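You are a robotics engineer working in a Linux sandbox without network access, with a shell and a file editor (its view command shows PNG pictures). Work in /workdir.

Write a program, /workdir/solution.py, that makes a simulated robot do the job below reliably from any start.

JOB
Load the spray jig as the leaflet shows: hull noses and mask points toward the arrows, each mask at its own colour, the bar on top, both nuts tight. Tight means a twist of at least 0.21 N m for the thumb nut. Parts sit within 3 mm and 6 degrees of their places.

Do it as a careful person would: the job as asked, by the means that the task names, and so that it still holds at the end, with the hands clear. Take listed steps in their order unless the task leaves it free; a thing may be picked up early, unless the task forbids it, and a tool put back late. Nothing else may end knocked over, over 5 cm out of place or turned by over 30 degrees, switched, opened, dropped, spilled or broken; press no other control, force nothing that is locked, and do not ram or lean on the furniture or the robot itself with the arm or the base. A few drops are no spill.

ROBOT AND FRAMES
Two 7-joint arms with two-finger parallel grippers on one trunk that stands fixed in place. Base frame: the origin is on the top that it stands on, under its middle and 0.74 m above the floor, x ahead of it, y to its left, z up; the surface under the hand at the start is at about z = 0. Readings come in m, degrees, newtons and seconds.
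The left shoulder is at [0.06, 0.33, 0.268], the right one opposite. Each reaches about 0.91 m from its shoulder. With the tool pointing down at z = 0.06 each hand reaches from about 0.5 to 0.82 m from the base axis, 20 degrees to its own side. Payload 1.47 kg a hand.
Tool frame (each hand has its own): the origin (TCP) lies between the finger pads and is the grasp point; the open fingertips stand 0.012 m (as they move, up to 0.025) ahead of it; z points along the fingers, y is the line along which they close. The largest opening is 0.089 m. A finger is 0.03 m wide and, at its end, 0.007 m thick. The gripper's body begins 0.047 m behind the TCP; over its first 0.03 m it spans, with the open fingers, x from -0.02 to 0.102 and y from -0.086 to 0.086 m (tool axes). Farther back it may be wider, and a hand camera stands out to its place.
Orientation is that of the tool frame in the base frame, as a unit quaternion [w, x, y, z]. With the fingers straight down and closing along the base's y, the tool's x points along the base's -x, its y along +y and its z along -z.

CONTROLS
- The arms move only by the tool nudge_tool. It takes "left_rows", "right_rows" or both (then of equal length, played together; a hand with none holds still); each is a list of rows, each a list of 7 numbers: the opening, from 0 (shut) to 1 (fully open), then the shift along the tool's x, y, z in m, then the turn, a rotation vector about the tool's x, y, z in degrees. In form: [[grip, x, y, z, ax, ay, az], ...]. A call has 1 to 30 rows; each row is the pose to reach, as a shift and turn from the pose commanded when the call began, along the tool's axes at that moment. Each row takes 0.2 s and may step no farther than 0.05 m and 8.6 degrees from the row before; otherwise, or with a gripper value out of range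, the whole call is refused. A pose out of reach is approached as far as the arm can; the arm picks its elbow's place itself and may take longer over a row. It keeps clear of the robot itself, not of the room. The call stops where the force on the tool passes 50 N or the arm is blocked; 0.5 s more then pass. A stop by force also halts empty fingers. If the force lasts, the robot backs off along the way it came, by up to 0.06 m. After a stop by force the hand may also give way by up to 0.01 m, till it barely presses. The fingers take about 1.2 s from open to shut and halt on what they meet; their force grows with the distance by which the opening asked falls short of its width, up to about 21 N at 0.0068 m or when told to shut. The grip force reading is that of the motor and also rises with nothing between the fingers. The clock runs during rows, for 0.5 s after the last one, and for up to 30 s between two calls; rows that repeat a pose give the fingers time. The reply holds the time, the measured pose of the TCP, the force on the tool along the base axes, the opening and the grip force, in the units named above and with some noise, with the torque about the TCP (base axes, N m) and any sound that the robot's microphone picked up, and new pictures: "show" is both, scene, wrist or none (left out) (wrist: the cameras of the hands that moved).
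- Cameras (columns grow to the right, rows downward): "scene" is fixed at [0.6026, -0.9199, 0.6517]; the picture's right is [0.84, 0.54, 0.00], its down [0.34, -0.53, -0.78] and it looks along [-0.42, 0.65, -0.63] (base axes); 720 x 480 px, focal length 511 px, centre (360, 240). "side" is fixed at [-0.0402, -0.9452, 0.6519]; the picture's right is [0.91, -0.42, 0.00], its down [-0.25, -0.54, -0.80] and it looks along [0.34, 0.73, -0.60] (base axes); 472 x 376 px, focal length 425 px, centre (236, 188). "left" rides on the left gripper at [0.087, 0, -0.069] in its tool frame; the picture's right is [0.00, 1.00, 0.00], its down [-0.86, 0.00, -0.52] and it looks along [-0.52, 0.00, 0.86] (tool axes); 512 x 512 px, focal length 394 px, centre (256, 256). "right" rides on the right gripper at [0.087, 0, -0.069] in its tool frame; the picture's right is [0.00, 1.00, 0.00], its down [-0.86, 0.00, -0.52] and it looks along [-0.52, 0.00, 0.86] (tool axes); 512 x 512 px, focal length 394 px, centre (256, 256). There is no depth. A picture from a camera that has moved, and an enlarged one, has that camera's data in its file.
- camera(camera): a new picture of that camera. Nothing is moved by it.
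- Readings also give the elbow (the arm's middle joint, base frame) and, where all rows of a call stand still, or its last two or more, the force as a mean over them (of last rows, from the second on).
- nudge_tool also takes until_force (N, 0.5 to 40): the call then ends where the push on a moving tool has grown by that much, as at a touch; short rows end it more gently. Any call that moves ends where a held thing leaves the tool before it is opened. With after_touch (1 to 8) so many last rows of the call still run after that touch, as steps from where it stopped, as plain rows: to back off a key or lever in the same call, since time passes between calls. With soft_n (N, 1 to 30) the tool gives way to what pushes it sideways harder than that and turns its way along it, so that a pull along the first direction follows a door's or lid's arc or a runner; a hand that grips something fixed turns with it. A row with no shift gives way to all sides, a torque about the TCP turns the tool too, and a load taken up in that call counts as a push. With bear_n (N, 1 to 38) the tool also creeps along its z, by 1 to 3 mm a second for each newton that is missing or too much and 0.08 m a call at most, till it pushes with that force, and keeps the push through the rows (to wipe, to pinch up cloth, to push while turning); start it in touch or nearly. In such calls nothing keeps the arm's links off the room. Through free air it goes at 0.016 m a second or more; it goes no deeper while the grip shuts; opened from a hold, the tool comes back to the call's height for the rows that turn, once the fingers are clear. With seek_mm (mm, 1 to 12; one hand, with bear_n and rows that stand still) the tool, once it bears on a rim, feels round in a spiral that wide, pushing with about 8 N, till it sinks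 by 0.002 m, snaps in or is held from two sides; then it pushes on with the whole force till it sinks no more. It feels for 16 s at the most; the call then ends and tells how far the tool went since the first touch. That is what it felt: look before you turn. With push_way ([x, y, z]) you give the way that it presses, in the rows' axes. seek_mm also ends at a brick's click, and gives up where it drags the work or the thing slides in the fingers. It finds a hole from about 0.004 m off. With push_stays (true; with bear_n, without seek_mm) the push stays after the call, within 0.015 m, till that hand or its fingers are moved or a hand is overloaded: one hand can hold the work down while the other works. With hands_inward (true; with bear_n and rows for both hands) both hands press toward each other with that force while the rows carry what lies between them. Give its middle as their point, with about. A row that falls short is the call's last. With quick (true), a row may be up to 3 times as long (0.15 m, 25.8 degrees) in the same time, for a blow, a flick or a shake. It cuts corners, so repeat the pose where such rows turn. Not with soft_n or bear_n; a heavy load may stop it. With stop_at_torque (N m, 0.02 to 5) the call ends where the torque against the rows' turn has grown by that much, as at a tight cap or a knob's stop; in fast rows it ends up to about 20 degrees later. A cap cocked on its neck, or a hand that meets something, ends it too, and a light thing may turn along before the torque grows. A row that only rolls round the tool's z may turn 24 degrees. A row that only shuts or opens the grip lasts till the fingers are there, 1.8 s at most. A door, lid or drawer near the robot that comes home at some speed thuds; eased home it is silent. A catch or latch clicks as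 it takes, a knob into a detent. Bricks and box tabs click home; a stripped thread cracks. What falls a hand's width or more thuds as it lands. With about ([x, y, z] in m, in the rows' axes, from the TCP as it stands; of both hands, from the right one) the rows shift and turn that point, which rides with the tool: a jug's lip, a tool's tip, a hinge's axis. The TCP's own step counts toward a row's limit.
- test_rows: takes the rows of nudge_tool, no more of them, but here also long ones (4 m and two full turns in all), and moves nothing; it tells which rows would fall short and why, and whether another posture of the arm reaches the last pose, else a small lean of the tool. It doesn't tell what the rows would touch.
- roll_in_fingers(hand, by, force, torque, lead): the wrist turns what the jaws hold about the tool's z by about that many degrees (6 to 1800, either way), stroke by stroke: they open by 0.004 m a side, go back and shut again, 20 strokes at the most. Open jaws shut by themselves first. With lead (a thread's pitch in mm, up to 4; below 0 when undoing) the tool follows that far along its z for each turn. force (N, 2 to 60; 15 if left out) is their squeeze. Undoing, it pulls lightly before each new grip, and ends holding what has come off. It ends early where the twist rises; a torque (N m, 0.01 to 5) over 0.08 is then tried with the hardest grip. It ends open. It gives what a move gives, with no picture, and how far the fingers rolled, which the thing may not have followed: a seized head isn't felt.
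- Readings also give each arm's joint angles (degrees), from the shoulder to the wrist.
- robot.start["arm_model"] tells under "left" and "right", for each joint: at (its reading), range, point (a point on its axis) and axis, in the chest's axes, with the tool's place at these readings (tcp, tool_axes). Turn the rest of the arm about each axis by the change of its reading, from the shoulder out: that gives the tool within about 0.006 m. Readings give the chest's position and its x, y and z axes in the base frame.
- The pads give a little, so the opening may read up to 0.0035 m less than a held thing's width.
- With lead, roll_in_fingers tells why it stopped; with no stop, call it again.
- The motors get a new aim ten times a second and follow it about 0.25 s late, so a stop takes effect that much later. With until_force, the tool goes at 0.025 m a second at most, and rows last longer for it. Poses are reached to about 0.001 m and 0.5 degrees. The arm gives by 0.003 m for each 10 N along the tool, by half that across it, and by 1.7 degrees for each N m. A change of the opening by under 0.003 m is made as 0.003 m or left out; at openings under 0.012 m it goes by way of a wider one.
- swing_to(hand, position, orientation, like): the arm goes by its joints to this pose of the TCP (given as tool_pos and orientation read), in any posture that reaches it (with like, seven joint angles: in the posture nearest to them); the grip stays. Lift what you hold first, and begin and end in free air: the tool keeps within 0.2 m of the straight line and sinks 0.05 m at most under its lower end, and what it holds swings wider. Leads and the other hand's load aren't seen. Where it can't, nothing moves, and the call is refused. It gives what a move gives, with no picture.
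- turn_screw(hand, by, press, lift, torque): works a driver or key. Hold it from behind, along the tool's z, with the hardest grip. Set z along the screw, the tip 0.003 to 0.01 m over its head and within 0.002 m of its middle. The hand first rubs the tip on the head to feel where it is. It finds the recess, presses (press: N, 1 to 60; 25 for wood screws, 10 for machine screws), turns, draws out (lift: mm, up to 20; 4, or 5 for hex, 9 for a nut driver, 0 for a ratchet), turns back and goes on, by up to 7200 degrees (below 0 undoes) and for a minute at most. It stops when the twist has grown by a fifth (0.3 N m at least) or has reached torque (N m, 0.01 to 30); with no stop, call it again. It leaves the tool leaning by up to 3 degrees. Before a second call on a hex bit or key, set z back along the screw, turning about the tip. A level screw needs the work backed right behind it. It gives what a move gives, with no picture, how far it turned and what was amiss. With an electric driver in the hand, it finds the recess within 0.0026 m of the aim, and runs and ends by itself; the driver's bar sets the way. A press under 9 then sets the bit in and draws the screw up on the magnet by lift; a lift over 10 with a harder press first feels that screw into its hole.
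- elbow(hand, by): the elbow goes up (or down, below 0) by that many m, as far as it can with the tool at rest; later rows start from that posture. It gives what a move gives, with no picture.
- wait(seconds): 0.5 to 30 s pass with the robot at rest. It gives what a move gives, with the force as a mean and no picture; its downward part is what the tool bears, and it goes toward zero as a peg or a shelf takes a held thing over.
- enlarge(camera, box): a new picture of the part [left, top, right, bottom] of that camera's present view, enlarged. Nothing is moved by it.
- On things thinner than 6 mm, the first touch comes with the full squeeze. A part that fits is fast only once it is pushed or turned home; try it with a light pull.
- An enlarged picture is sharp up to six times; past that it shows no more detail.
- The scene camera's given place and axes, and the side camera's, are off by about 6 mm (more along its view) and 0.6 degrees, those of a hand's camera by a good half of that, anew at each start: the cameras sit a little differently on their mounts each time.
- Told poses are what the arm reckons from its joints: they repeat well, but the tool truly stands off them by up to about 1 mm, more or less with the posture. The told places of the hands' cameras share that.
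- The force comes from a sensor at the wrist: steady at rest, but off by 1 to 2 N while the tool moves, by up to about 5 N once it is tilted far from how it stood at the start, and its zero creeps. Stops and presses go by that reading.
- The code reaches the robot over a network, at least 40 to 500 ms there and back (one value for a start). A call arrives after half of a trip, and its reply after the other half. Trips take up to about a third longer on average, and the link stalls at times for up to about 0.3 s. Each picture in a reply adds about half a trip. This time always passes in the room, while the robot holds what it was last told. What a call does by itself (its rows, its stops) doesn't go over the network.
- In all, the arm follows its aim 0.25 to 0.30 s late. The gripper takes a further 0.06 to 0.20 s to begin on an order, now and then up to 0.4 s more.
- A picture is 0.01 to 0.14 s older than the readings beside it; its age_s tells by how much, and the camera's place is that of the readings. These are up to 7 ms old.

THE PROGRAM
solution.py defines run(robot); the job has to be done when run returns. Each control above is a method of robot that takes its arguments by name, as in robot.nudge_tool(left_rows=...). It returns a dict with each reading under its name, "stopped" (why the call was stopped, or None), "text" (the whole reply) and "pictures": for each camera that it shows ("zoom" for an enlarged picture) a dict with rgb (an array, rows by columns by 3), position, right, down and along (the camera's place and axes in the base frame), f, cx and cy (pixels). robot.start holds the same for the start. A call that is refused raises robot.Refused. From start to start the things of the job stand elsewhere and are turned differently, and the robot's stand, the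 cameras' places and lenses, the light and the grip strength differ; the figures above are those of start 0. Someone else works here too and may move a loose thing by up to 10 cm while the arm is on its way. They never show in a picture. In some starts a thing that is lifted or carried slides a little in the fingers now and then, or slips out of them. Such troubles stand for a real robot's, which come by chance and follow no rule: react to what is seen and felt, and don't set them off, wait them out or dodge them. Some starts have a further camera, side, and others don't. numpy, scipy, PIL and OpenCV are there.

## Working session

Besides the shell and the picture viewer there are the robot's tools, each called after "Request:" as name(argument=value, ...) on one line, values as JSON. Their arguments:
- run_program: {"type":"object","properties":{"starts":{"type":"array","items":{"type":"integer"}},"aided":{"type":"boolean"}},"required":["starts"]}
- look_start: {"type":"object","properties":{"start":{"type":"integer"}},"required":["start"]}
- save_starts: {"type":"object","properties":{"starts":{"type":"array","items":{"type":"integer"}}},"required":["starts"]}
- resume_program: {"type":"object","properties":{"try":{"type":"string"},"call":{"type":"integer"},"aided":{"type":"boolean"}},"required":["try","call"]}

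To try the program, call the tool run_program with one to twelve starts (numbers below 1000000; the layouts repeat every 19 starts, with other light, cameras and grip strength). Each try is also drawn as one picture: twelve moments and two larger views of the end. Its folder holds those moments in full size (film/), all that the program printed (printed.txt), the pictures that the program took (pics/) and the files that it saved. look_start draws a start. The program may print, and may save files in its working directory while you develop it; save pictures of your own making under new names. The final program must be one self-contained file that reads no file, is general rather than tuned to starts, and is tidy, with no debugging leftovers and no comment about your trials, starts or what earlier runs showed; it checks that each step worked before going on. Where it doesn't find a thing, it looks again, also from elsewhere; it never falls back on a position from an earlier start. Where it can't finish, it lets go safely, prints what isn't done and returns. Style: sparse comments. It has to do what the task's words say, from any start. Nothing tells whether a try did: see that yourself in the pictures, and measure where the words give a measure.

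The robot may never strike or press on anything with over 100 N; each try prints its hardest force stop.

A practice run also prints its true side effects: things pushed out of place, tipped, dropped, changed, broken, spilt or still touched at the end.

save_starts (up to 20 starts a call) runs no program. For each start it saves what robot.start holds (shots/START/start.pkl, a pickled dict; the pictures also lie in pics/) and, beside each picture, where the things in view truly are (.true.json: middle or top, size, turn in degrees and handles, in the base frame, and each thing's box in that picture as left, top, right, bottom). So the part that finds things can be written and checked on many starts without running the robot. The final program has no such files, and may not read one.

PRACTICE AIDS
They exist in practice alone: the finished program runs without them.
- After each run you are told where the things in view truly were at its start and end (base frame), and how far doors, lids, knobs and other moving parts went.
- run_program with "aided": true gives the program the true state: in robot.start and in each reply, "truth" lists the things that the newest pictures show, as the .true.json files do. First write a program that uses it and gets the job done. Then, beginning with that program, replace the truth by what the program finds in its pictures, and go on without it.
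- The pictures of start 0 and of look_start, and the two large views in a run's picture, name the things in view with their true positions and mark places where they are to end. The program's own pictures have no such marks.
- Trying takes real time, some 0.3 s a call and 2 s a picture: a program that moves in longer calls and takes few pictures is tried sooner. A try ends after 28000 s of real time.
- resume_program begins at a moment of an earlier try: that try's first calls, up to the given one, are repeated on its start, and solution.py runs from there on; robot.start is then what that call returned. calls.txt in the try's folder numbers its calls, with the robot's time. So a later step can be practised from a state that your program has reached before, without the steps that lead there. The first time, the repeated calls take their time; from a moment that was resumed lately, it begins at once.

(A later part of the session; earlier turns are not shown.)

```bash
cd /workdir; sed -n 400,1010p solution.py
```

```text
    "gold": ((-0.02, 0.38), (-9, -0.28), ANY),
    "red": ((0.42, 9), ANY, ANY),
    "green": ((-9, -0.15), ANY, ANY),
    "brown": ((0.14, 0.42), (-0.42, 0.05), ANY),
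    "white": ((-0.1, 0.06), (-0.12, 0.2), (-0.55, 9)),
    "steel": ((-0.16, -0.027), (-0.03, 0.3), (-0.7, 9)),
    "paper": ((-0.06, 0.03), (0.028, 0.16), (-0.55, 9)),
    "dark": (ANY, ANY, (-9, -0.8)),
}


def blurred(image, sigma):
    return cv2.GaussianBlur(image, (0, 0), sigma)


def sample(image, pixels):
    at = (pixels.reshape(len(pixels), -1, 2) - 0.5).astype(np.float32)
    return cv2.remap(image, at[..., 0], at[..., 1], cv2.INTER_LINEAR).reshape(pixels.shape[:-1] + image.shape[2:])


class Eye:
    """A hand's camera: how far it truly sits off its told place, and its colour cast."""

    def __init__(self):
        self.error = np.eye(4)
        self.cast = None


class View:
    """One picture; shown marks the pixels that nothing is known to cover."""

    def __init__(self, eye, picture, tcp, opening):
        axes = Rotation.from_matrix(np.array([picture["right"], picture["down"], picture["along"]]).T).as_matrix()
        self.eye, self.tool = eye, frame(tcp, axes @ MOUNT[:3, :3].T)
        self.told = self.tool @ MOUNT
        self.rgb = picture["rgb"].astype(np.float32)
        self.f, self.centre = picture["f"], np.array([picture["cx"], picture["cy"]])
        log = np.log(self.rgb + 6)
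        self.tones = np.dstack([log[..., 0] - log[..., 1], log[..., 2] - log[..., 1], log.mean(2)])
        self.tones[..., 2] -= np.percentile(self.tones[..., 2], 72)
        self.shown = np.pad(np.ones(np.subtract(log.shape[:2], 6), np.float32), 3)
        self.hide_fingers(opening)
        if eye.cast is None:
            self.learn_cast()

    @property
    def camera(self):
        return self.told @ self.eye.error

    def pixels(self, points):
        local = carry(inv(self.camera), points)
        return np.clip(local[..., :2] / np.maximum(local[..., 2:], MM) * self.f + self.centre, -3e4, 3e4)

    def scale(self, point):
        """Pixels to the metre at a point."""
        return self.f / max(0.05, carry(inv(self.camera), point)[2])

    def without(self, outlines):
        """This view with what lies within the outlines left out."""
        view = copy(self)
        view.shown = self.shown.copy()
        for points in outlines:
            corners = cv2.convexHull(self.pixels(points).astype(np.int32))
            cv2.fillConvexPoly(view.shown, corners, 0)
            cv2.polylines(view.shown, [corners], True, 0, 6)
        return view

    def hide_fingers(self, opening):
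        near = np.zeros(self.shown.shape, np.uint8)
        for *at, radius in hand_balls(opening)[FINGERS]:
            at = carry(self.tool, at)
            cv2.circle(near, self.pixels(at).astype(int).tolist(), int((radius + 0.009) * self.scale(at)), 1, -1)
        red, blue, light = blurred(self.tones, 1.5).transpose(2, 0, 1)
        dark = near & (light < -0.75) & (np.abs(red) < 0.17) & (blue > -0.27)
        dark = cv2.morphologyEx(dark, cv2.MORPH_OPEN, np.ones((5, 5), np.uint8))
        _, labels = cv2.connectedComponents(dark)
        fingers = np.isin(labels, np.r_[labels[-1], labels[:, 0], labels[:, -1]]) & (dark > 0)
        self.shown[cv2.dilate(fingers.astype(np.uint8), np.ones((9, 9), np.uint8)) > 0] = 0

    def learn_cast(self):
        """Takes the camera's colour cast from the table top below it."""
        y = self.camera[1, 3]
        pixels = self.pixels(floor_grid(np.linspace(0.15, 0.5, 40), np.linspace(y - 0.14, y + 0.14, 40), 0.0))
        tones = sample(blurred(self.tones, 1.5), pixels)[sample(self.shown, pixels) > 0.9][::3, :2]
        alike = np.linalg.norm(tones[:, None] - tones, axis=2) < 0.025
        self.eye.cast = np.median(tones[alike[alike.sum(1).argmax()]], axis=0)

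    def likeness(self, colour, sigma):
        """For each pixel, from -1 where it is not of that colour to 1 where it is."""
        if colour == "rough":
            grain = np.abs(blurred(self.tones[..., 2], 0.5) - blurred(self.tones[..., 2], 2.5))
            return np.clip(blurred(grain, sigma) / 0.05, 0, 1)
        tones = blurred(self.tones, sigma) - np.r_[self.eye.cast, 0]
        low, high = np.array(COLOURS[colour]).T
        inside = np.minimum(tones - low, high - tones) / (0.02, 0.025, 0.15)
        return np.clip(inside.min(2), -1, 1).astype(np.float32)


def floor_grid(xs, ys, z):
    return np.stack([*np.meshgrid(xs, ys, indexing="ij"), np.full((len(xs), len(ys)), z)], -1)


def mosaic(views, images, points):
    """Values at points, mostly from the view that looks straightest at them, and how well they are seen."""
    total, weights, seen = 0, 1e-20, 0
    for view, image in zip(views, images):
        pixels = view.pixels(points)
        shown = sample(view.shown, pixels)
        weight = shown * (1 + (((pixels - view.centre) / view.f) ** 2).sum(-1)) ** -16
        total, weights, seen = total + weight * sample(image, pixels), weights + weight, np.maximum(seen, shown)
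    return (total / weights).astype(np.float32), seen


def table_edge(views, axis, run, band):
    """The first dark seam across the table along run, or the end of what is in sight."""
    points = floor_grid(run, band, 0.0) if axis == 0 else floor_grid(band, run, 0.0).swapaxes(0, 1)
    light, seen = mosaic(views, [view.tones[..., 2] for view in views], points)
    depth = np.minimum(light[:-12], light[12:]) - light[6:-6]
    seen = (seen[:-12] > 0.9) & (seen[12:] > 0.9)
    end = run[0]
    for at, dips, usable in zip(run[6:], depth, seen):
        if usable.sum() > 6:
            end = at
            if np.mean(dips[usable] > 0.12) > 0.5:
                break
    return end


def search(views, kind, low, high, z=0.0, count=1, turns=None):
    """The best places for a thing between the corners low and high, with scores up to 1."""
    cell = kind.cell
    radius = max(np.hypot(*points[:, :2].T).max() for _, _, points in kind.spots)
    pad = int(radius / cell) + 2
    xs, ys = (np.arange(a - pad * cell, b + pad * cell, cell) for a, b in zip(low, high))
    middle = np.r_[xs.mean(), ys.mean(), z]
    images, maps, probes = {}, {}, []
    for colour, weight, points in kind.spots:
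        if colour not in images:
            images[colour] = [v.likeness(colour, max(0.8, 0.5 * cell * v.scale(middle))) for v in views]
        for x, y, height in points:
            if (colour, height) not in maps:
                maps[colour, height] = np.multiply(*mosaic(views, images[colour], floor_grid(xs, ys, z + height)))
            probes.append((maps[colour, height], complex(x, y) / cell, weight / len(points)))
    first, last = turns or (0, kind.period)
    best = np.full((len(xs) - 2 * pad, len(ys) - 2 * pad), -1, np.float32)
    yaws = np.zeros_like(best)
    for yaw in np.arange(first, last, 1.5 * cell / radius):
        score = np.zeros_like(best)
        for image, at, weight in probes:
            at *= np.exp(1j * yaw)
            i, j = pad + round(at.real), pad + round(at.imag)
            cv2.scaleAdd(image[i:i + score.shape[0], j:j + score.shape[1]], weight, score, score)
        yaws[score > best] = yaw
        best = np.maximum(best, score)
    found = []
    for _ in range(count):
        i, j = np.unravel_index(blurred(best, 0.7).argmax(), best.shape)
        found.append((float(best[i, j]), flat(xs[i + pad], ys[j + pad], yaws[i, j], z)))
        cv2.circle(best, (int(j), int(i)), int(kind.spacing / cell), -1, -1)
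    return found


@dataclass
class Fit:
    """A measured pose, the share of its edges that were seen there, and its covariance in its own axes."""
    pose: np.ndarray
    support: float
    spread: np.ndarray


def edges_seen(view, edges, pose, reach):
    """Looks across each edge for the step in colour; gives the edge's points, normals and pixels."""
    profile, along, outward, tint = edges
    world, each = carry(pose, profile), np.arange(len(profile))
    pixels = view.pixels(world)
    tangent, away = (view.pixels(world[:, 0] + 1e-4 * v @ pose[:3, :3].T) - pixels[:, 0] for v in (along, outward))
    tangent = unit(tangent)
    normal = tangent[:, ::-1] * (1, -1)
    normal *= np.sign((away * normal).sum(1, keepdims=True))
    outermost = (pixels * normal[:, None]).sum(2).argmax(1)
    points, pixels = profile[each, outermost], pixels[each, outermost]
    steps = np.arange(-reach - 1.5, reach + 1.6, 0.5)
    lines = pixels[:, None] + steps[:, None] * normal[:, None]
    colours = np.mean([sample(view.rgb, lines + k * tangent[:, None]) for k in (-1.5, 0, 1.5)], axis=0)
    change, steps = colours[:, :-4] - colours[:, 4:], steps[2:-2]
    sharpness = np.where(tint.any(1, keepdims=True), (change * unit(tint)[:, None]).sum(2),
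                         np.linalg.norm(change, axis=2))
    peak = (sharpness * np.exp(-0.5 * (steps / reach) ** 2))[:, 1:-1].argmax(1) + 1
    a, b, c = (sharpness[each, peak + k] for k in (-1, 0, 1))
    offset = steps[peak] + 0.5 * np.clip(0.5 * (a - c) / np.minimum(a - 2 * b + c, -1e-6), -1, 1)
    found = pixels + offset[:, None] * normal
    shown = np.minimum(sample(view.shown, pixels), sample(view.shown, found)) > 0.9
    clear = shown & (b > 6)
    return points[clear], normal[clear], found[clear], shown.sum()


def leeway(across, up, tilt, yaw):
    """How far a guess may be off, from mm and degrees."""
    return np.array([across * MM, across * MM, up * MM, tilt * DEG, tilt * DEG, yaw * DEG])


def fit(view, edges, guess, freedom, reach=0.004):
    """Fits a thing's edges to a picture."""
    pose, prior, scale = guess, np.diag(freedom ** -2), view.scale(guess[:3, 3])
    support, information = 0.0, prior
    for width in np.geomspace(max(3.0, reach * scale), 2.0, 6):
        points, normal, found, shown = edges_seen(view, edges, pose, width)
        if len(points) < 12:
            return Fit(guess, 0.0, np.linalg.inv(prior))
        for _ in range(5):
            placed = inv(view.camera) @ pose
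            local = carry(placed, points)
            ray, zoom = local[:, :2] / local[:, 2:], view.f / local[:, 2]
            miss = ((ray * view.f + view.centre - found) * normal).sum(1)
            slope = np.c_[normal, -(normal * ray).sum(1)] * zoom[:, None] @ placed[:3, :3]
            slope = np.c_[slope, np.cross(points, slope)]
            noise = np.hypot(0.4, 0.15 * MM * zoom)
            weight = 1 / (1 + (miss / np.maximum(noise, width / 4)) ** 2) ** 2 / (2 * noise) ** 2
            information = slope.T @ (slope * weight[:, None]) + prior
            pull = slope.T @ (miss * weight) + prior @ six_of(inv(guess) @ pose)
            pose = pose @ small(-np.linalg.solve(information, pull))
        support = np.sum(np.abs(miss) < 1.5 * noise + 0.3) / shown
    return Fit(pose, support, np.linalg.inv(information))


def toward(view, pose, dz):
    """The pose that looks much the same in the view but lies higher by dz."""
    ray = view.camera[:3, 3] - pose[:3, 3]
    return frame(ray * dz / ray[2]) @ pose


def best_fit(view, edges, guesses, freedom, reach=0.004):
    """The best fit from several guesses; a later one has to be clearly better."""
    best = Fit(None, -1.0, None)
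    for guess in guesses:
        seen = fit(view, edges, guess, freedom, reach)
        if seen.support > best.support + 0.04:
            best = seen
        if best.support > 0.88:
            break
    return best


def calibrate(views, kind, places):
    """Finds the camera's true mount from views of one thing from several sides; gives the thing's pose."""
    eye, x = views[0].eye, np.r_[np.zeros(6), places[0][:2, 3], yaw_of(places[0])]
    for reach, needed in ((0.008, 1), (0.006, 2), (0.003, 3)):
        fits = [best_fit(view, kind.edges, [toward(view, place, dz) for dz in (0, 0.008, -0.008)],
                         leeway(4, 4, 1, 2), reach) for view, place in zip(views, places)]
        seen = [(view.told, inv(view.camera) @ f.pose,
                 np.linalg.cholesky(np.linalg.inv(f.spread + np.diag(leeway(0.4, 0.4, 0.15, 0.15) ** 2))).T)
                for view, f in zip(views, fits) if f.support > 0.6]
        if len(seen) < needed:
            raise Trouble(f"the {kind.name} wasn't seen well enough")

        def misses(x):
            return np.concatenate([weight @ six_of(inv(told @ small(x[:6]) @ local) @ flat(*x[6:]))
                                   for told, local, weight in seen] + [x[:6] / leeway(4, 4, 0.4, 0.4)])

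        x = least_squares(misses, x, loss="soft_l1", f_scale=2, x_scale=MM).x
        eye.error, places = small(x[:6]), [flat(*x[6:])] * len(views)
    return places[0]

# ---------------------------------------------------------------- the things, in mm

# Steps in colour from outside an edge to inside it; CHANGE stands for any step.
CHANGE, BRIGHT, DARK, GOLD, RED = (0, 0, 0), (1, 1, 1), (-1, -1, -1), (1, 1, -2.2), (1, -1, -0.3)


def edge(a, b, count, tint=CHANGE, profile=((0, 0),), margin=0.1):
    """Samples of an edge with the thing on its left; profile lists (out, up) steps that may form the skyline."""
    a, b = np.array(a, float), np.array(b, float)
    along = unit(b - a)
    outward = unit(np.array([along[1], -along[0], 0]))
    points = a + np.linspace(margin, 1 - margin, count)[:, None] * (b - a)
    points = np.stack([points + outward * out + (0, 0, up) for out, up in (profile * 3)[:3]], 1)
    return [(points * MM, *(np.tile(v, (count, 1)) for v in (along, outward, tint)))]


def outline(corners, z, counts, *args, **keys):
    sides = zip(corners, corners[1:] + corners[:1], counts)
    return [e for a, b, count in sides if count for e in edge((*a, z), (*b, z), count, *args, **keys)]


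def rim(x, radius, z, count, *args):
    corners = (circle(radius / np.cos(np.pi / count), count, 0)[:, :2] / MM + (x, 0)).tolist()
    return outline(corners, z, [1] * count, *args, margin=0.5)


def joined(edges):
    return [np.concatenate(column) for column in zip(*edges)]


def placed(place, edges):
    profile, along, outward, tint = edges
    return [carry(place, profile), along @ place[:3, :3].T, outward @ place[:3, :3].T, tint]


def oblong(x0, x1, y0, y1):
    return [(x0, y0), (x1, y0), (x1, y1), (x0, y1)]


def grid(xs, ys, *zs):
    return np.array([(x, y, z) for x in xs for y in ys for z in zs], float) * MM


def circle(radius, count, z):
    angles = np.arange(count) * 2 * np.pi / count
    return np.c_[radius * np.cos(angles), radius * np.sin(angles), np.full(count, z)] * MM


def border(x0, x1, half, z, nx, ny):
    return np.vstack([grid(np.linspace(x0, x1, nx + 2)[1:-1], (-half, half), z),
                      grid((x0, x1), np.linspace(-half, half, ny + 2)[1:-1], z)])


@dataclass(eq=False)
class Kind:
    """How a thing looks: colours at spots, for finding it, and edges, for measuring it."""
    name: str
    spots: list
    edges: list
    corners: np.ndarray
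    spacing: float
    cell: float = 2 * MM
    period: float = 2 * np.pi

    @property
    def colour(self):
        return self.spots[0][0]

    @property
    def round(self):
        return self.period < 1

    def leeway(self, across, up, tilt, yaw):
        return leeway(across, up, tilt, 0.01 if self.round else yaw * max(1, 0.045 / self.corners[:, 0].max()))


NESTS = (-90, 0, 90)
STUD = 148


def jig_edges():
    edges = outline(oblong(-72.5, 82.7, -163.7, 163.7), 14.2, (16, 32, 16, 32), CHANGE,
                    ((0, 0), (1, -1.5), (1, -14)), 0.04)
    for y in NESTS:
        for s in (-1, 1):
            for corners in (((59, 8.9), (69.3, 8.9), (69.3, 22), (59, 22)), ((69.3, 22), (82, 0), (82, 22))):
                corners = [(cx, y + s * cy) for cx, cy in corners][::s]
                edges += outline(corners, 14.2, [3] * len(corners), DARK, margin=0.25)
            for x in (25, -36):
                corners = oblong(x - 5, x + 5, y + s * 28, y + s * 30)[::s]
                edges += outline(corners, 21.7, (0, 1, 3, 1) if s > 0 else (3, 1, 0, 1), BRIGHT, margin=0.3)
        edges += outline(oblong(50.5, 53, y - 14, y + 14), 24.7, (1, 4, 1, 0), BRIGHT, margin=0.3)
        edges += outline(oblong(-61, -58.5, y - 22, y + 22), 22.6, (1, 0, 1, 6), BRIGHT, margin=0.3)
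    return joined(edges)


def hull_edges():
    side = dict(profile=((0, 0), (0, -13.5)))
    return joined(rim(0, 10.6, 21.3, 32, DARK) + edge((-50, -24.8, 19.5), (35, -24.8, 19.5), 16, **side)
                  + edge((35, 24.8, 19.5), (-50, 24.8, 19.5), 16, **side) + edge((48, -15, 13.5), (48, 15, 13.5), 6))


def nut_edges(sight):
    """The edges of a nut that show from the direction sight, about the middle of its head."""
    up = np.array([0, 0, 1.0])
    rings = ((14.75, 5, 1, 40), (14.75, -5, -1, 40), (8.85, -10, -1, 24), (4.15, 5, 1, 16), (4.9, -10, -1, 16))
    rows = [(radius * out + z * up, np.cross(up, out), out + face * up, radius > 5)
            for radius, z, face, count in rings for out in unit(circle(1, count, 0))]
    rows += [((14.75 if z > -5 else 8.85) * out + z * up, up, out, True)
             for z in (-8.5, -6.5, -3, -1, 1, 3) for out in unit(np.cross(sight + 1e-3, [up, -up]))]
    points, along, outward, outer = map(np.array, zip(*rows))
    x, y, z = ((points + 0.3 * outward)[:, None] + np.arange(-35, 35)[:, None] * sight).T
    blocked = (np.abs(z + 2.5) < 7.5) & (np.hypot(x, y) < np.where(z > -5, 14.75, 8.85))
    tint = np.where(outer[:, None], np.outer(~blocked.any(0), GOLD), (-1, -1, 0))
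    shown = ~blocked[35:].any(0) & (np.abs(along @ sight) < 0.9) & (outer | (abs(sight[2]) > 0.25))
    return [column[shown] for column in (np.repeat(points[:, None] * MM, 3, 1), along, outward, tint)]


def flank_edges():
    track = [(-45.5, -4.5), (-43.5, -7), (-34, -11), (34, -11), (43.5, -7), (45.5, -4.5)]
    edges = (outline(track, 48.2, (3, 7, 14, 7, 3, 0), DARK, ((0, 0), (0, -46.7)), 0.15)
             + edge((28, 9, 49.7), (-28, 9, 49.7), 14, CHANGE, ((0, 0), (2, -6), (1, -49))))
    for x in np.linspace(-32, 32, 6):
        wheel = [(x - 4.9, -4.5), (x - 2.8, -8.9), (x + 2.8, -8.9), (x + 4.9, -4.5)]
        edges += outline(wheel, 48, (1, 0, 1, 0), BRIGHT, margin=0.5)
    return joined(edges)


def belly_edges():
    edges = []
    for s in (-1, 1):
        edges += edge((34 * s, 23.9 * s, 22.5), (-34 * s, 23.9 * s, 22.5), 14, DARK)
        edges += edge((-34 * s, 16.6 * s, 22.5), (34 * s, 16.6 * s, 22.5), 14, DARK, ((0, 0), (0, -3.5)))
        edges += outline(oblong(-44.5, 44.5, s * 16.6, s * 23.9)[::s], 15, (0, 3, 0, 3), DARK,
                         ((0, 0), (-2, 3.5), (0, -3)), 0.25)
    return joined(edges)


def mask_edges(z, rails):
    side = ((0, 0), (0, rails))
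    return (edge((-58, 28.6, z), (-58, -28.6, z), 12, GOLD) + edge((38, -28.6, z), (38, 28.6, z), 12)
            + edge((-48, -28.6, z), (30, -28.6, z), 14, GOLD, side)
            + edge((30, 28.6, z), (-48, 28.6, z), 14, GOLD, side)
            + outline([(38, -28.6), (58, -3), (58, 3), (38, 28.6)], z, (5, 0, 5, 0)))


def mask_corners(z):
    return np.vstack([grid((-58, 38), (-29, 29), 0, z), grid((58,), (0,), 0, z)])


def on_card(ys, ups):
    return grid((0,), ys, *ups) @ ry(LEAN).T


LEAN = 30 * DEG
LEAFLET = Kind(
    "leaflet",
    [("paper", 0.25, on_card(np.linspace(-190, 190, 9), (14,))),
     ("paper", 0.25, on_card((-200, 200), (30, 90, 150, 210))),
     ("paper", -0.25, on_card(np.linspace(-190, 190, 9), (-8,))),
     ("paper", -0.25, on_card((-220, 220), (30, 90, 150, 210)))],
    joined(outline([(0, 210), (0, -210)], 3, (30, 0)) + edge((0, -210, 3), (153, -210, 265), 20)
           + edge((153, -210, 265), (153, 210, 265), 30) + edge((153, 210, 265), (0, 210, 3), 20)),
    np.vstack([on_card((-210, 210), (0, 306)), grid((193,), (-210, 210), 0)]), 0.2, 4 * MM)
JAR = Kind("jar", [("dark", 0.5, circle(18, 8, 72)), ("dark", -0.5, circle(36, 12, 72))],
           [], grid((-28, 28), (-28, 28), 0, 72), 0.05, 3 * MM, 0.01)
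JIG = Kind(
    "jig",
    [("steel", 0.35, border(-64, 52, 156, 14, 4, 10)), ("steel", -0.35, border(-84, 94, 175, 7, 5, 10)),
     ("steel", -0.15, grid((66,), [y + d for y in NESTS for d in (-15, 0, 15)], 14)),
     ("steel", 0.15, grid((-48,), [y + d for y in NESTS for d in (-15, 0, 15)], 14))],
    jig_edges(), grid((-74, 84), (-165, 165), 0, 25), 0.2, 4 * MM)
HULL = Kind(
    "hull",
    [("sand", 0.35, grid((-46, -32, -18, 18, 30, 41), (-18, 0, 18), 20)), ("dark", 0.25, circle(6, 6, 21)),
     ("sand", -0.3, border(-63, 56, 33, 10, 6, 3)),
     ("rough", 0.15, grid((-48, -44, -40), (-12, -6, 0, 6, 12), 20)),
     ("rough", -0.15, grid((32, 36, 40), (-12, -6, 0, 6, 12), 20))],
    hull_edges(), grid((-56, 48), (-25, 25), 0, 22), 0.045)
MASKS = {colour: Kind(
    f"{colour} mask",
    [("gold", 0.3, border(-53, 33, 23, 11, 5, 4)), ("gold", -0.25, border(-66, 45, 37, 6, 5, 4)),
     (colour, 0.2, grid((44,), (-10, 0, 10), 11)), (colour, 0.25, circle(5, 6, 29))],
    joined(mask_edges(11, -11) + rim(0, 8.85, 28.3, 20, CHANGE, ((0, 0), (0, -17.3)))),
    mask_corners(12), 0.05) for colour in ("green", "brown", "white")}
MASKS_ON_KNOB = {colour: Kind(
    f"upturned {colour} mask",
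    [("gold", 0.3, border(-53, 33, 23, 19, 5, 4)), ("gold", -0.25, border(-66, 45, 38, 20, 5, 4)),
     (colour, 0.25, grid((44,), (-10, 0, 10), 19)), ("gold", 0.2, circle(5, 6, 26))],
    joined(mask_edges(18.5, 10.3) + rim(0, 8, 26.5, 16)), mask_corners(29), 0.05) for colour in MASKS}
BAR = Kind(
    "bar",
    [("red", 0.4, grid(np.linspace(-130, 130, 8), (-6, 6), 12)), ("red", 0.1, grid((-159, 159), (-6, 6), 12)),
     ("red", -0.4, grid(np.linspace(-150, 150, 8), (-21, 21), 6)), ("red", -0.1, grid((-173, 173), (-6, 6), 6))],
    joined(outline(oblong(-165, 165, -12, 12), 12, (50, 5, 50, 5), RED, ((0, 0), (0, -12)), 0.1)
           + rim(STUD, 4.9, 12, 16, (-1, 0, 0)) + rim(-STUD, 4.9, 12, 16, (-1, 0, 0))),
    grid((-165, 165), (-12, 12), 0, 12), 0.1, 3 * MM, np.pi)
NUT = Kind(
    "nut", [("gold", 0.5, circle(10, 8, 15)), ("gold", -0.5, circle(24, 12, 7))],
    joined(rim(0, 14.75, 15, 25) + rim(0, 14.75, 15, 23, CHANGE, ((0, 0), (0, -10)))
           + rim(0, 4.15, 15, 24, (-1, -1, 0))),
    grid((-15, 15), (-15, 15), 0, 15), 0.028, 1.5 * MM, 0.01)
HULL_ON_SIDE = Kind(
    "hull on its side",
    [("sand", 0.4, grid(np.linspace(-44, 44, 7), (1, 5), 50)), ("dark", 0.25, grid(np.linspace(-26, 26, 5), (-9,), 48)),
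     ("dark", 0.1, grid((-39, 39), (-7.5,), 48)), ("sand", -0.1, grid((-56, 56), (-2, 4), 50)),
     ("sand", -0.15, border(-66, 66, 40, 25, 4, 3))],
    flank_edges(), grid((-53, 53), (-11, 11), 0, 50), 0.045)
HULL_ON_BACK = Kind(
    "upturned hull",
    [("sand", 0.35, grid(np.linspace(-36, 36, 5), (-10, 0, 10), 20)),
     ("dark", 0.25, grid(np.linspace(-30, 30, 5), (-20, 20), 22)), ("dark", 0.15, grid((-41, 41), (-20, 20), 19)),
     ("dark", -0.1, grid((-50, 50), (-20, 20), 13)), ("dark", -0.15, border(-58, 58, 33, 10, 5, 3))],
    belly_edges(), grid((-53, 53), (-25, 25), 0, 22), 0.045, period=np.pi)
BAR_ON_EDGE = Kind(
    "bar on its edge",
    [("red", 0.4, grid(np.linspace(-130, 130, 8), (-2, 2), 24)), ("red", 0.1, grid((-159, 159), (-2, 2), 24)),
     ("red", -0.4, grid(np.linspace(-150, 150, 8), (-21, 21), 12)), ("red", -0.1, grid((-178, 178), (-2, 2), 12))],
    joined(outline(oblong(-165, 165, -6, 6), 24, (50, 4, 50, 4), RED, ((0, 0), (0, -24)), 0.1)),
    grid((-165, 165), (-6, 6), 0, 24), 0.1, 3 * MM, np.pi)
NUT_ON_HEAD = Kind(
    "upturned nut", [("gold", 0.5, circle(12, 8, 10)), ("gold", -0.5, circle(21, 12, 5))],
    joined(rim(0, 14.75, 10, 25) + rim(0, 14.75, 10, 17, CHANGE, ((0, 0), (0, -10))) + rim(0, 8.85, 15, 14)
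           + rim(0, 4.9, 15, 16, (-1, -1, 0))),
    NUT.corners, 0.028, 1.5 * MM, 0.01)
TUMBLED_NUT = Kind(
    "tumbled nut",
    [("gold", 0.5, circle(8.5, 12, 15)), ("gold", -0.15, circle(17, 16, 15)), ("gold", -0.35, circle(22, 16, 15))],
    NUT.edges, np.vstack([circle(14.75, 16, 15), circle(14.75, 16, 5), circle(8.85, 16, 0)]), 0.028, 1.5 * MM, 0.01)
HUB = frame((0, 0, 0.01))
STUD_TIP = joined(rim(0, 4, 82, 24, (-1, 1, 1), ((0, 0), (0, -13.5))))
STUDS = [grid((-4, 4), (y - 4, y + 4), 0, 82) for y in (-STUD, STUD)]
FIXTURES = [grid((-73, 83), (-164, 164), 0, 14), *STUDS,
            *(grid((-10, 10), (y - 10, y + 10), 0, 56) for y in (-STUD, STUD)),
            *(grid((x - 3, x + 3), (y - 22, y + 22), 0, 24) for x in (-60, 52) for y in NESTS),
            *(grid((x - 5, x + 5), (y - 30, y + 30), 0, 21) for x in (-36, 25) for y in NESTS)]


@dataclass(eq=False)
class Handling:
    """How a part is held and put in place."""
    grips: list
    width: float
    opening: float
    release: float
    depth: float = 0.0
    trials: np.ndarray = None
    peek: float = 0.0
    seek: float = 0.0


def grip_at(x, z, yaw, pitch=0):
    return frame((x * MM, 0, z * MM), ry(pitch * DEG)) @ fingers_down(0, 0, 0, yaw * DEG)


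# Grips are tool frames in the part's frame, each with a cost; trials are the aims tried in turn, in mm.
AROUND = np.array([(0, 0), (0, 0), (1, 0), (-1, 0), (0, 0.8), (0, -0.8)])
BY_SIDES = Handling(
    [(cost + abs(pitch) / 5, grip_at(x, z + abs(pitch) / 6, yaw, pitch)) for pitch in (0, -18, 18)
     for x, z, cost in ((-14, 31.8, 0), (0, 31.8, 1), (14, 33.5, 2.5), (-30, 33.5, 3), (-14, 38, 8))
     for yaw in (0, 180)],
    0.0497, 0.062, 0.056, 0.011, 3 * AROUND)
BY_KNOB = Handling([(0.5 * (yaw % 90 > 0), grip_at(0, 39.3, yaw)) for yaw in range(0, 360, 45)],
                   0.018, 0.036, 0.03, 0.011, 2 * AROUND)
BY_MIDDLE = Handling([(0, grip_at(0, 26.5, yaw)) for yaw in (0, 180)], 0.024, 0.035, 0.034, 0.027,
                     3 * AROUND[:4], peek=0.1, seek=4)
BY_RIM = Handling([(0, grip_at(0, 27.1, yaw)) for yaw in range(0, 360, 60)], 0.0295, 0.044, 0.044, 0.008,
                  1.2 * AROUND[:4], seek=3)


@dataclass(eq=False)
class Lie:
    """A way for a part to lie; for a wrong one, the part's own frame in it and grips for a hand to take it over."""
    kind: Kind
    handling: Handling
    upright: np.ndarray = None
    catches: list = None


def by_ends(x, z):
    return [grip_at(x, z, 0), grip_at(-x, z, 180)]


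def wrong_lie(kind, grips, width, origin, roll, catches, peek=0.0):
    handling = Handling([(0, grip) for grip in grips], *np.add(width, (0, 14, 14)) * MM, peek=peek)
    return Lie(kind, handling, frame(np.multiply(origin, MM), turn_about(0, roll * DEG)), catches)


HULL_LIES = (Lie(HULL, BY_SIDES),
             wrong_lie(HULL_ON_SIDE, by_ends(20, 53), 21.5, (0, -11, 24.85), -90, by_ends(20, 33)),
             wrong_lie(HULL_ON_BACK, by_ends(20, 30), 49.7, (0, 0, 22.5), 180, by_ends(20, 33)))
MASK_LIES = {colour: (Lie(MASKS[colour], BY_KNOB),
                      wrong_lie(MASKS_ON_KNOB[colour], [grip_at(-10, 39, yaw) for yaw in (0, 180)], 57.2,
                                (0, 0, 28.8), 180, by_ends(0, 41))) for colour in MASKS}
BAR_LIES = (Lie(BAR, BY_MIDDLE),
            wrong_lie(BAR_ON_EDGE, by_ends(22, 33), 12, (0, -6, 12), -90, by_ends(22, 26.5), peek=0.09))
NUT_LIES = UPRIGHT, UPTURNED, TUMBLED = (
    Lie(NUT, BY_RIM),
    wrong_lie(NUT_ON_HEAD, [grip_at(0, 35.7, yaw) for yaw in range(0, 360, 60)], 18, (0, 0, 15), 180,
              [grip_at(0, 31.5, yaw) for yaw in range(0, 360, 30)]),
    Lie(TUMBLED_NUT, Handling([], 0.0295, 0.042, 0.042, 0.07)))


def fit_tumbled(view, place):
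    """Fits a nut, at whatever tilt, that rests on a level place."""
    def refit(hub, reach):
        return fit(view, nut_edges(unit(carry(inv(hub), view.camera[:3, 3]))), hub, leeway(3, 3, 15, 0.01), reach)

    fits = []
    for tilt in np.linspace(0, np.pi, 9):
        tilted = frame(axes=ry(tilt))
        height = -carry(tilted @ inv(HUB), TUMBLED_NUT.corners)[:, 2].min()
        middle = toward(view, raised(place, 0.015), height - 0.015)
        fits += [refit(middle @ flat(0, 0, yaw) @ tilted, 0.004)
                 for yaw in np.arange(0, 2 * np.pi, 0.5 / max(np.sin(tilt), 0.05))]
    fits.sort(key=lambda one: -one.support)
    best = max((refit(one.pose, 0.002) for one in fits[:8]), key=lambda one: one.support)
    return Fit(best.pose @ inv(HUB), best.support, None)


class Part:
    """A thing to load: its pose if known, the tool's frame in it while held, its pose in the jig once in place."""

    def __init__(self, *lies):
        self.lies, self.lie = lies, lies[0]
        self.pose = self.grip = self.seat = None

    @property
    def kind(self):
        return self.lie.kind

    @property
    def handling(self):
        return self.lie.handling

    @property
    def fallen(self):
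        return self.lie is not self.lies[0]

    def outline(self):
        return carry(self.pose, self.kind.corners)

    def balls(self, grip):
        """Balls that cover it, in the tool's frame."""
        low, high = self.kind.corners.min(0), self.kind.corners.max(0)
        xs, ys = (np.linspace(a + 0.009, b - 0.009, int((b - a) / 0.03) + 2) for a, b in zip(low[:2], high[:2]))
        centres = carry(inv(grip), floor_grid(xs, ys, 0.011).reshape(-1, 3))
        return np.c_[centres, np.full(len(centres), 0.013)]
```

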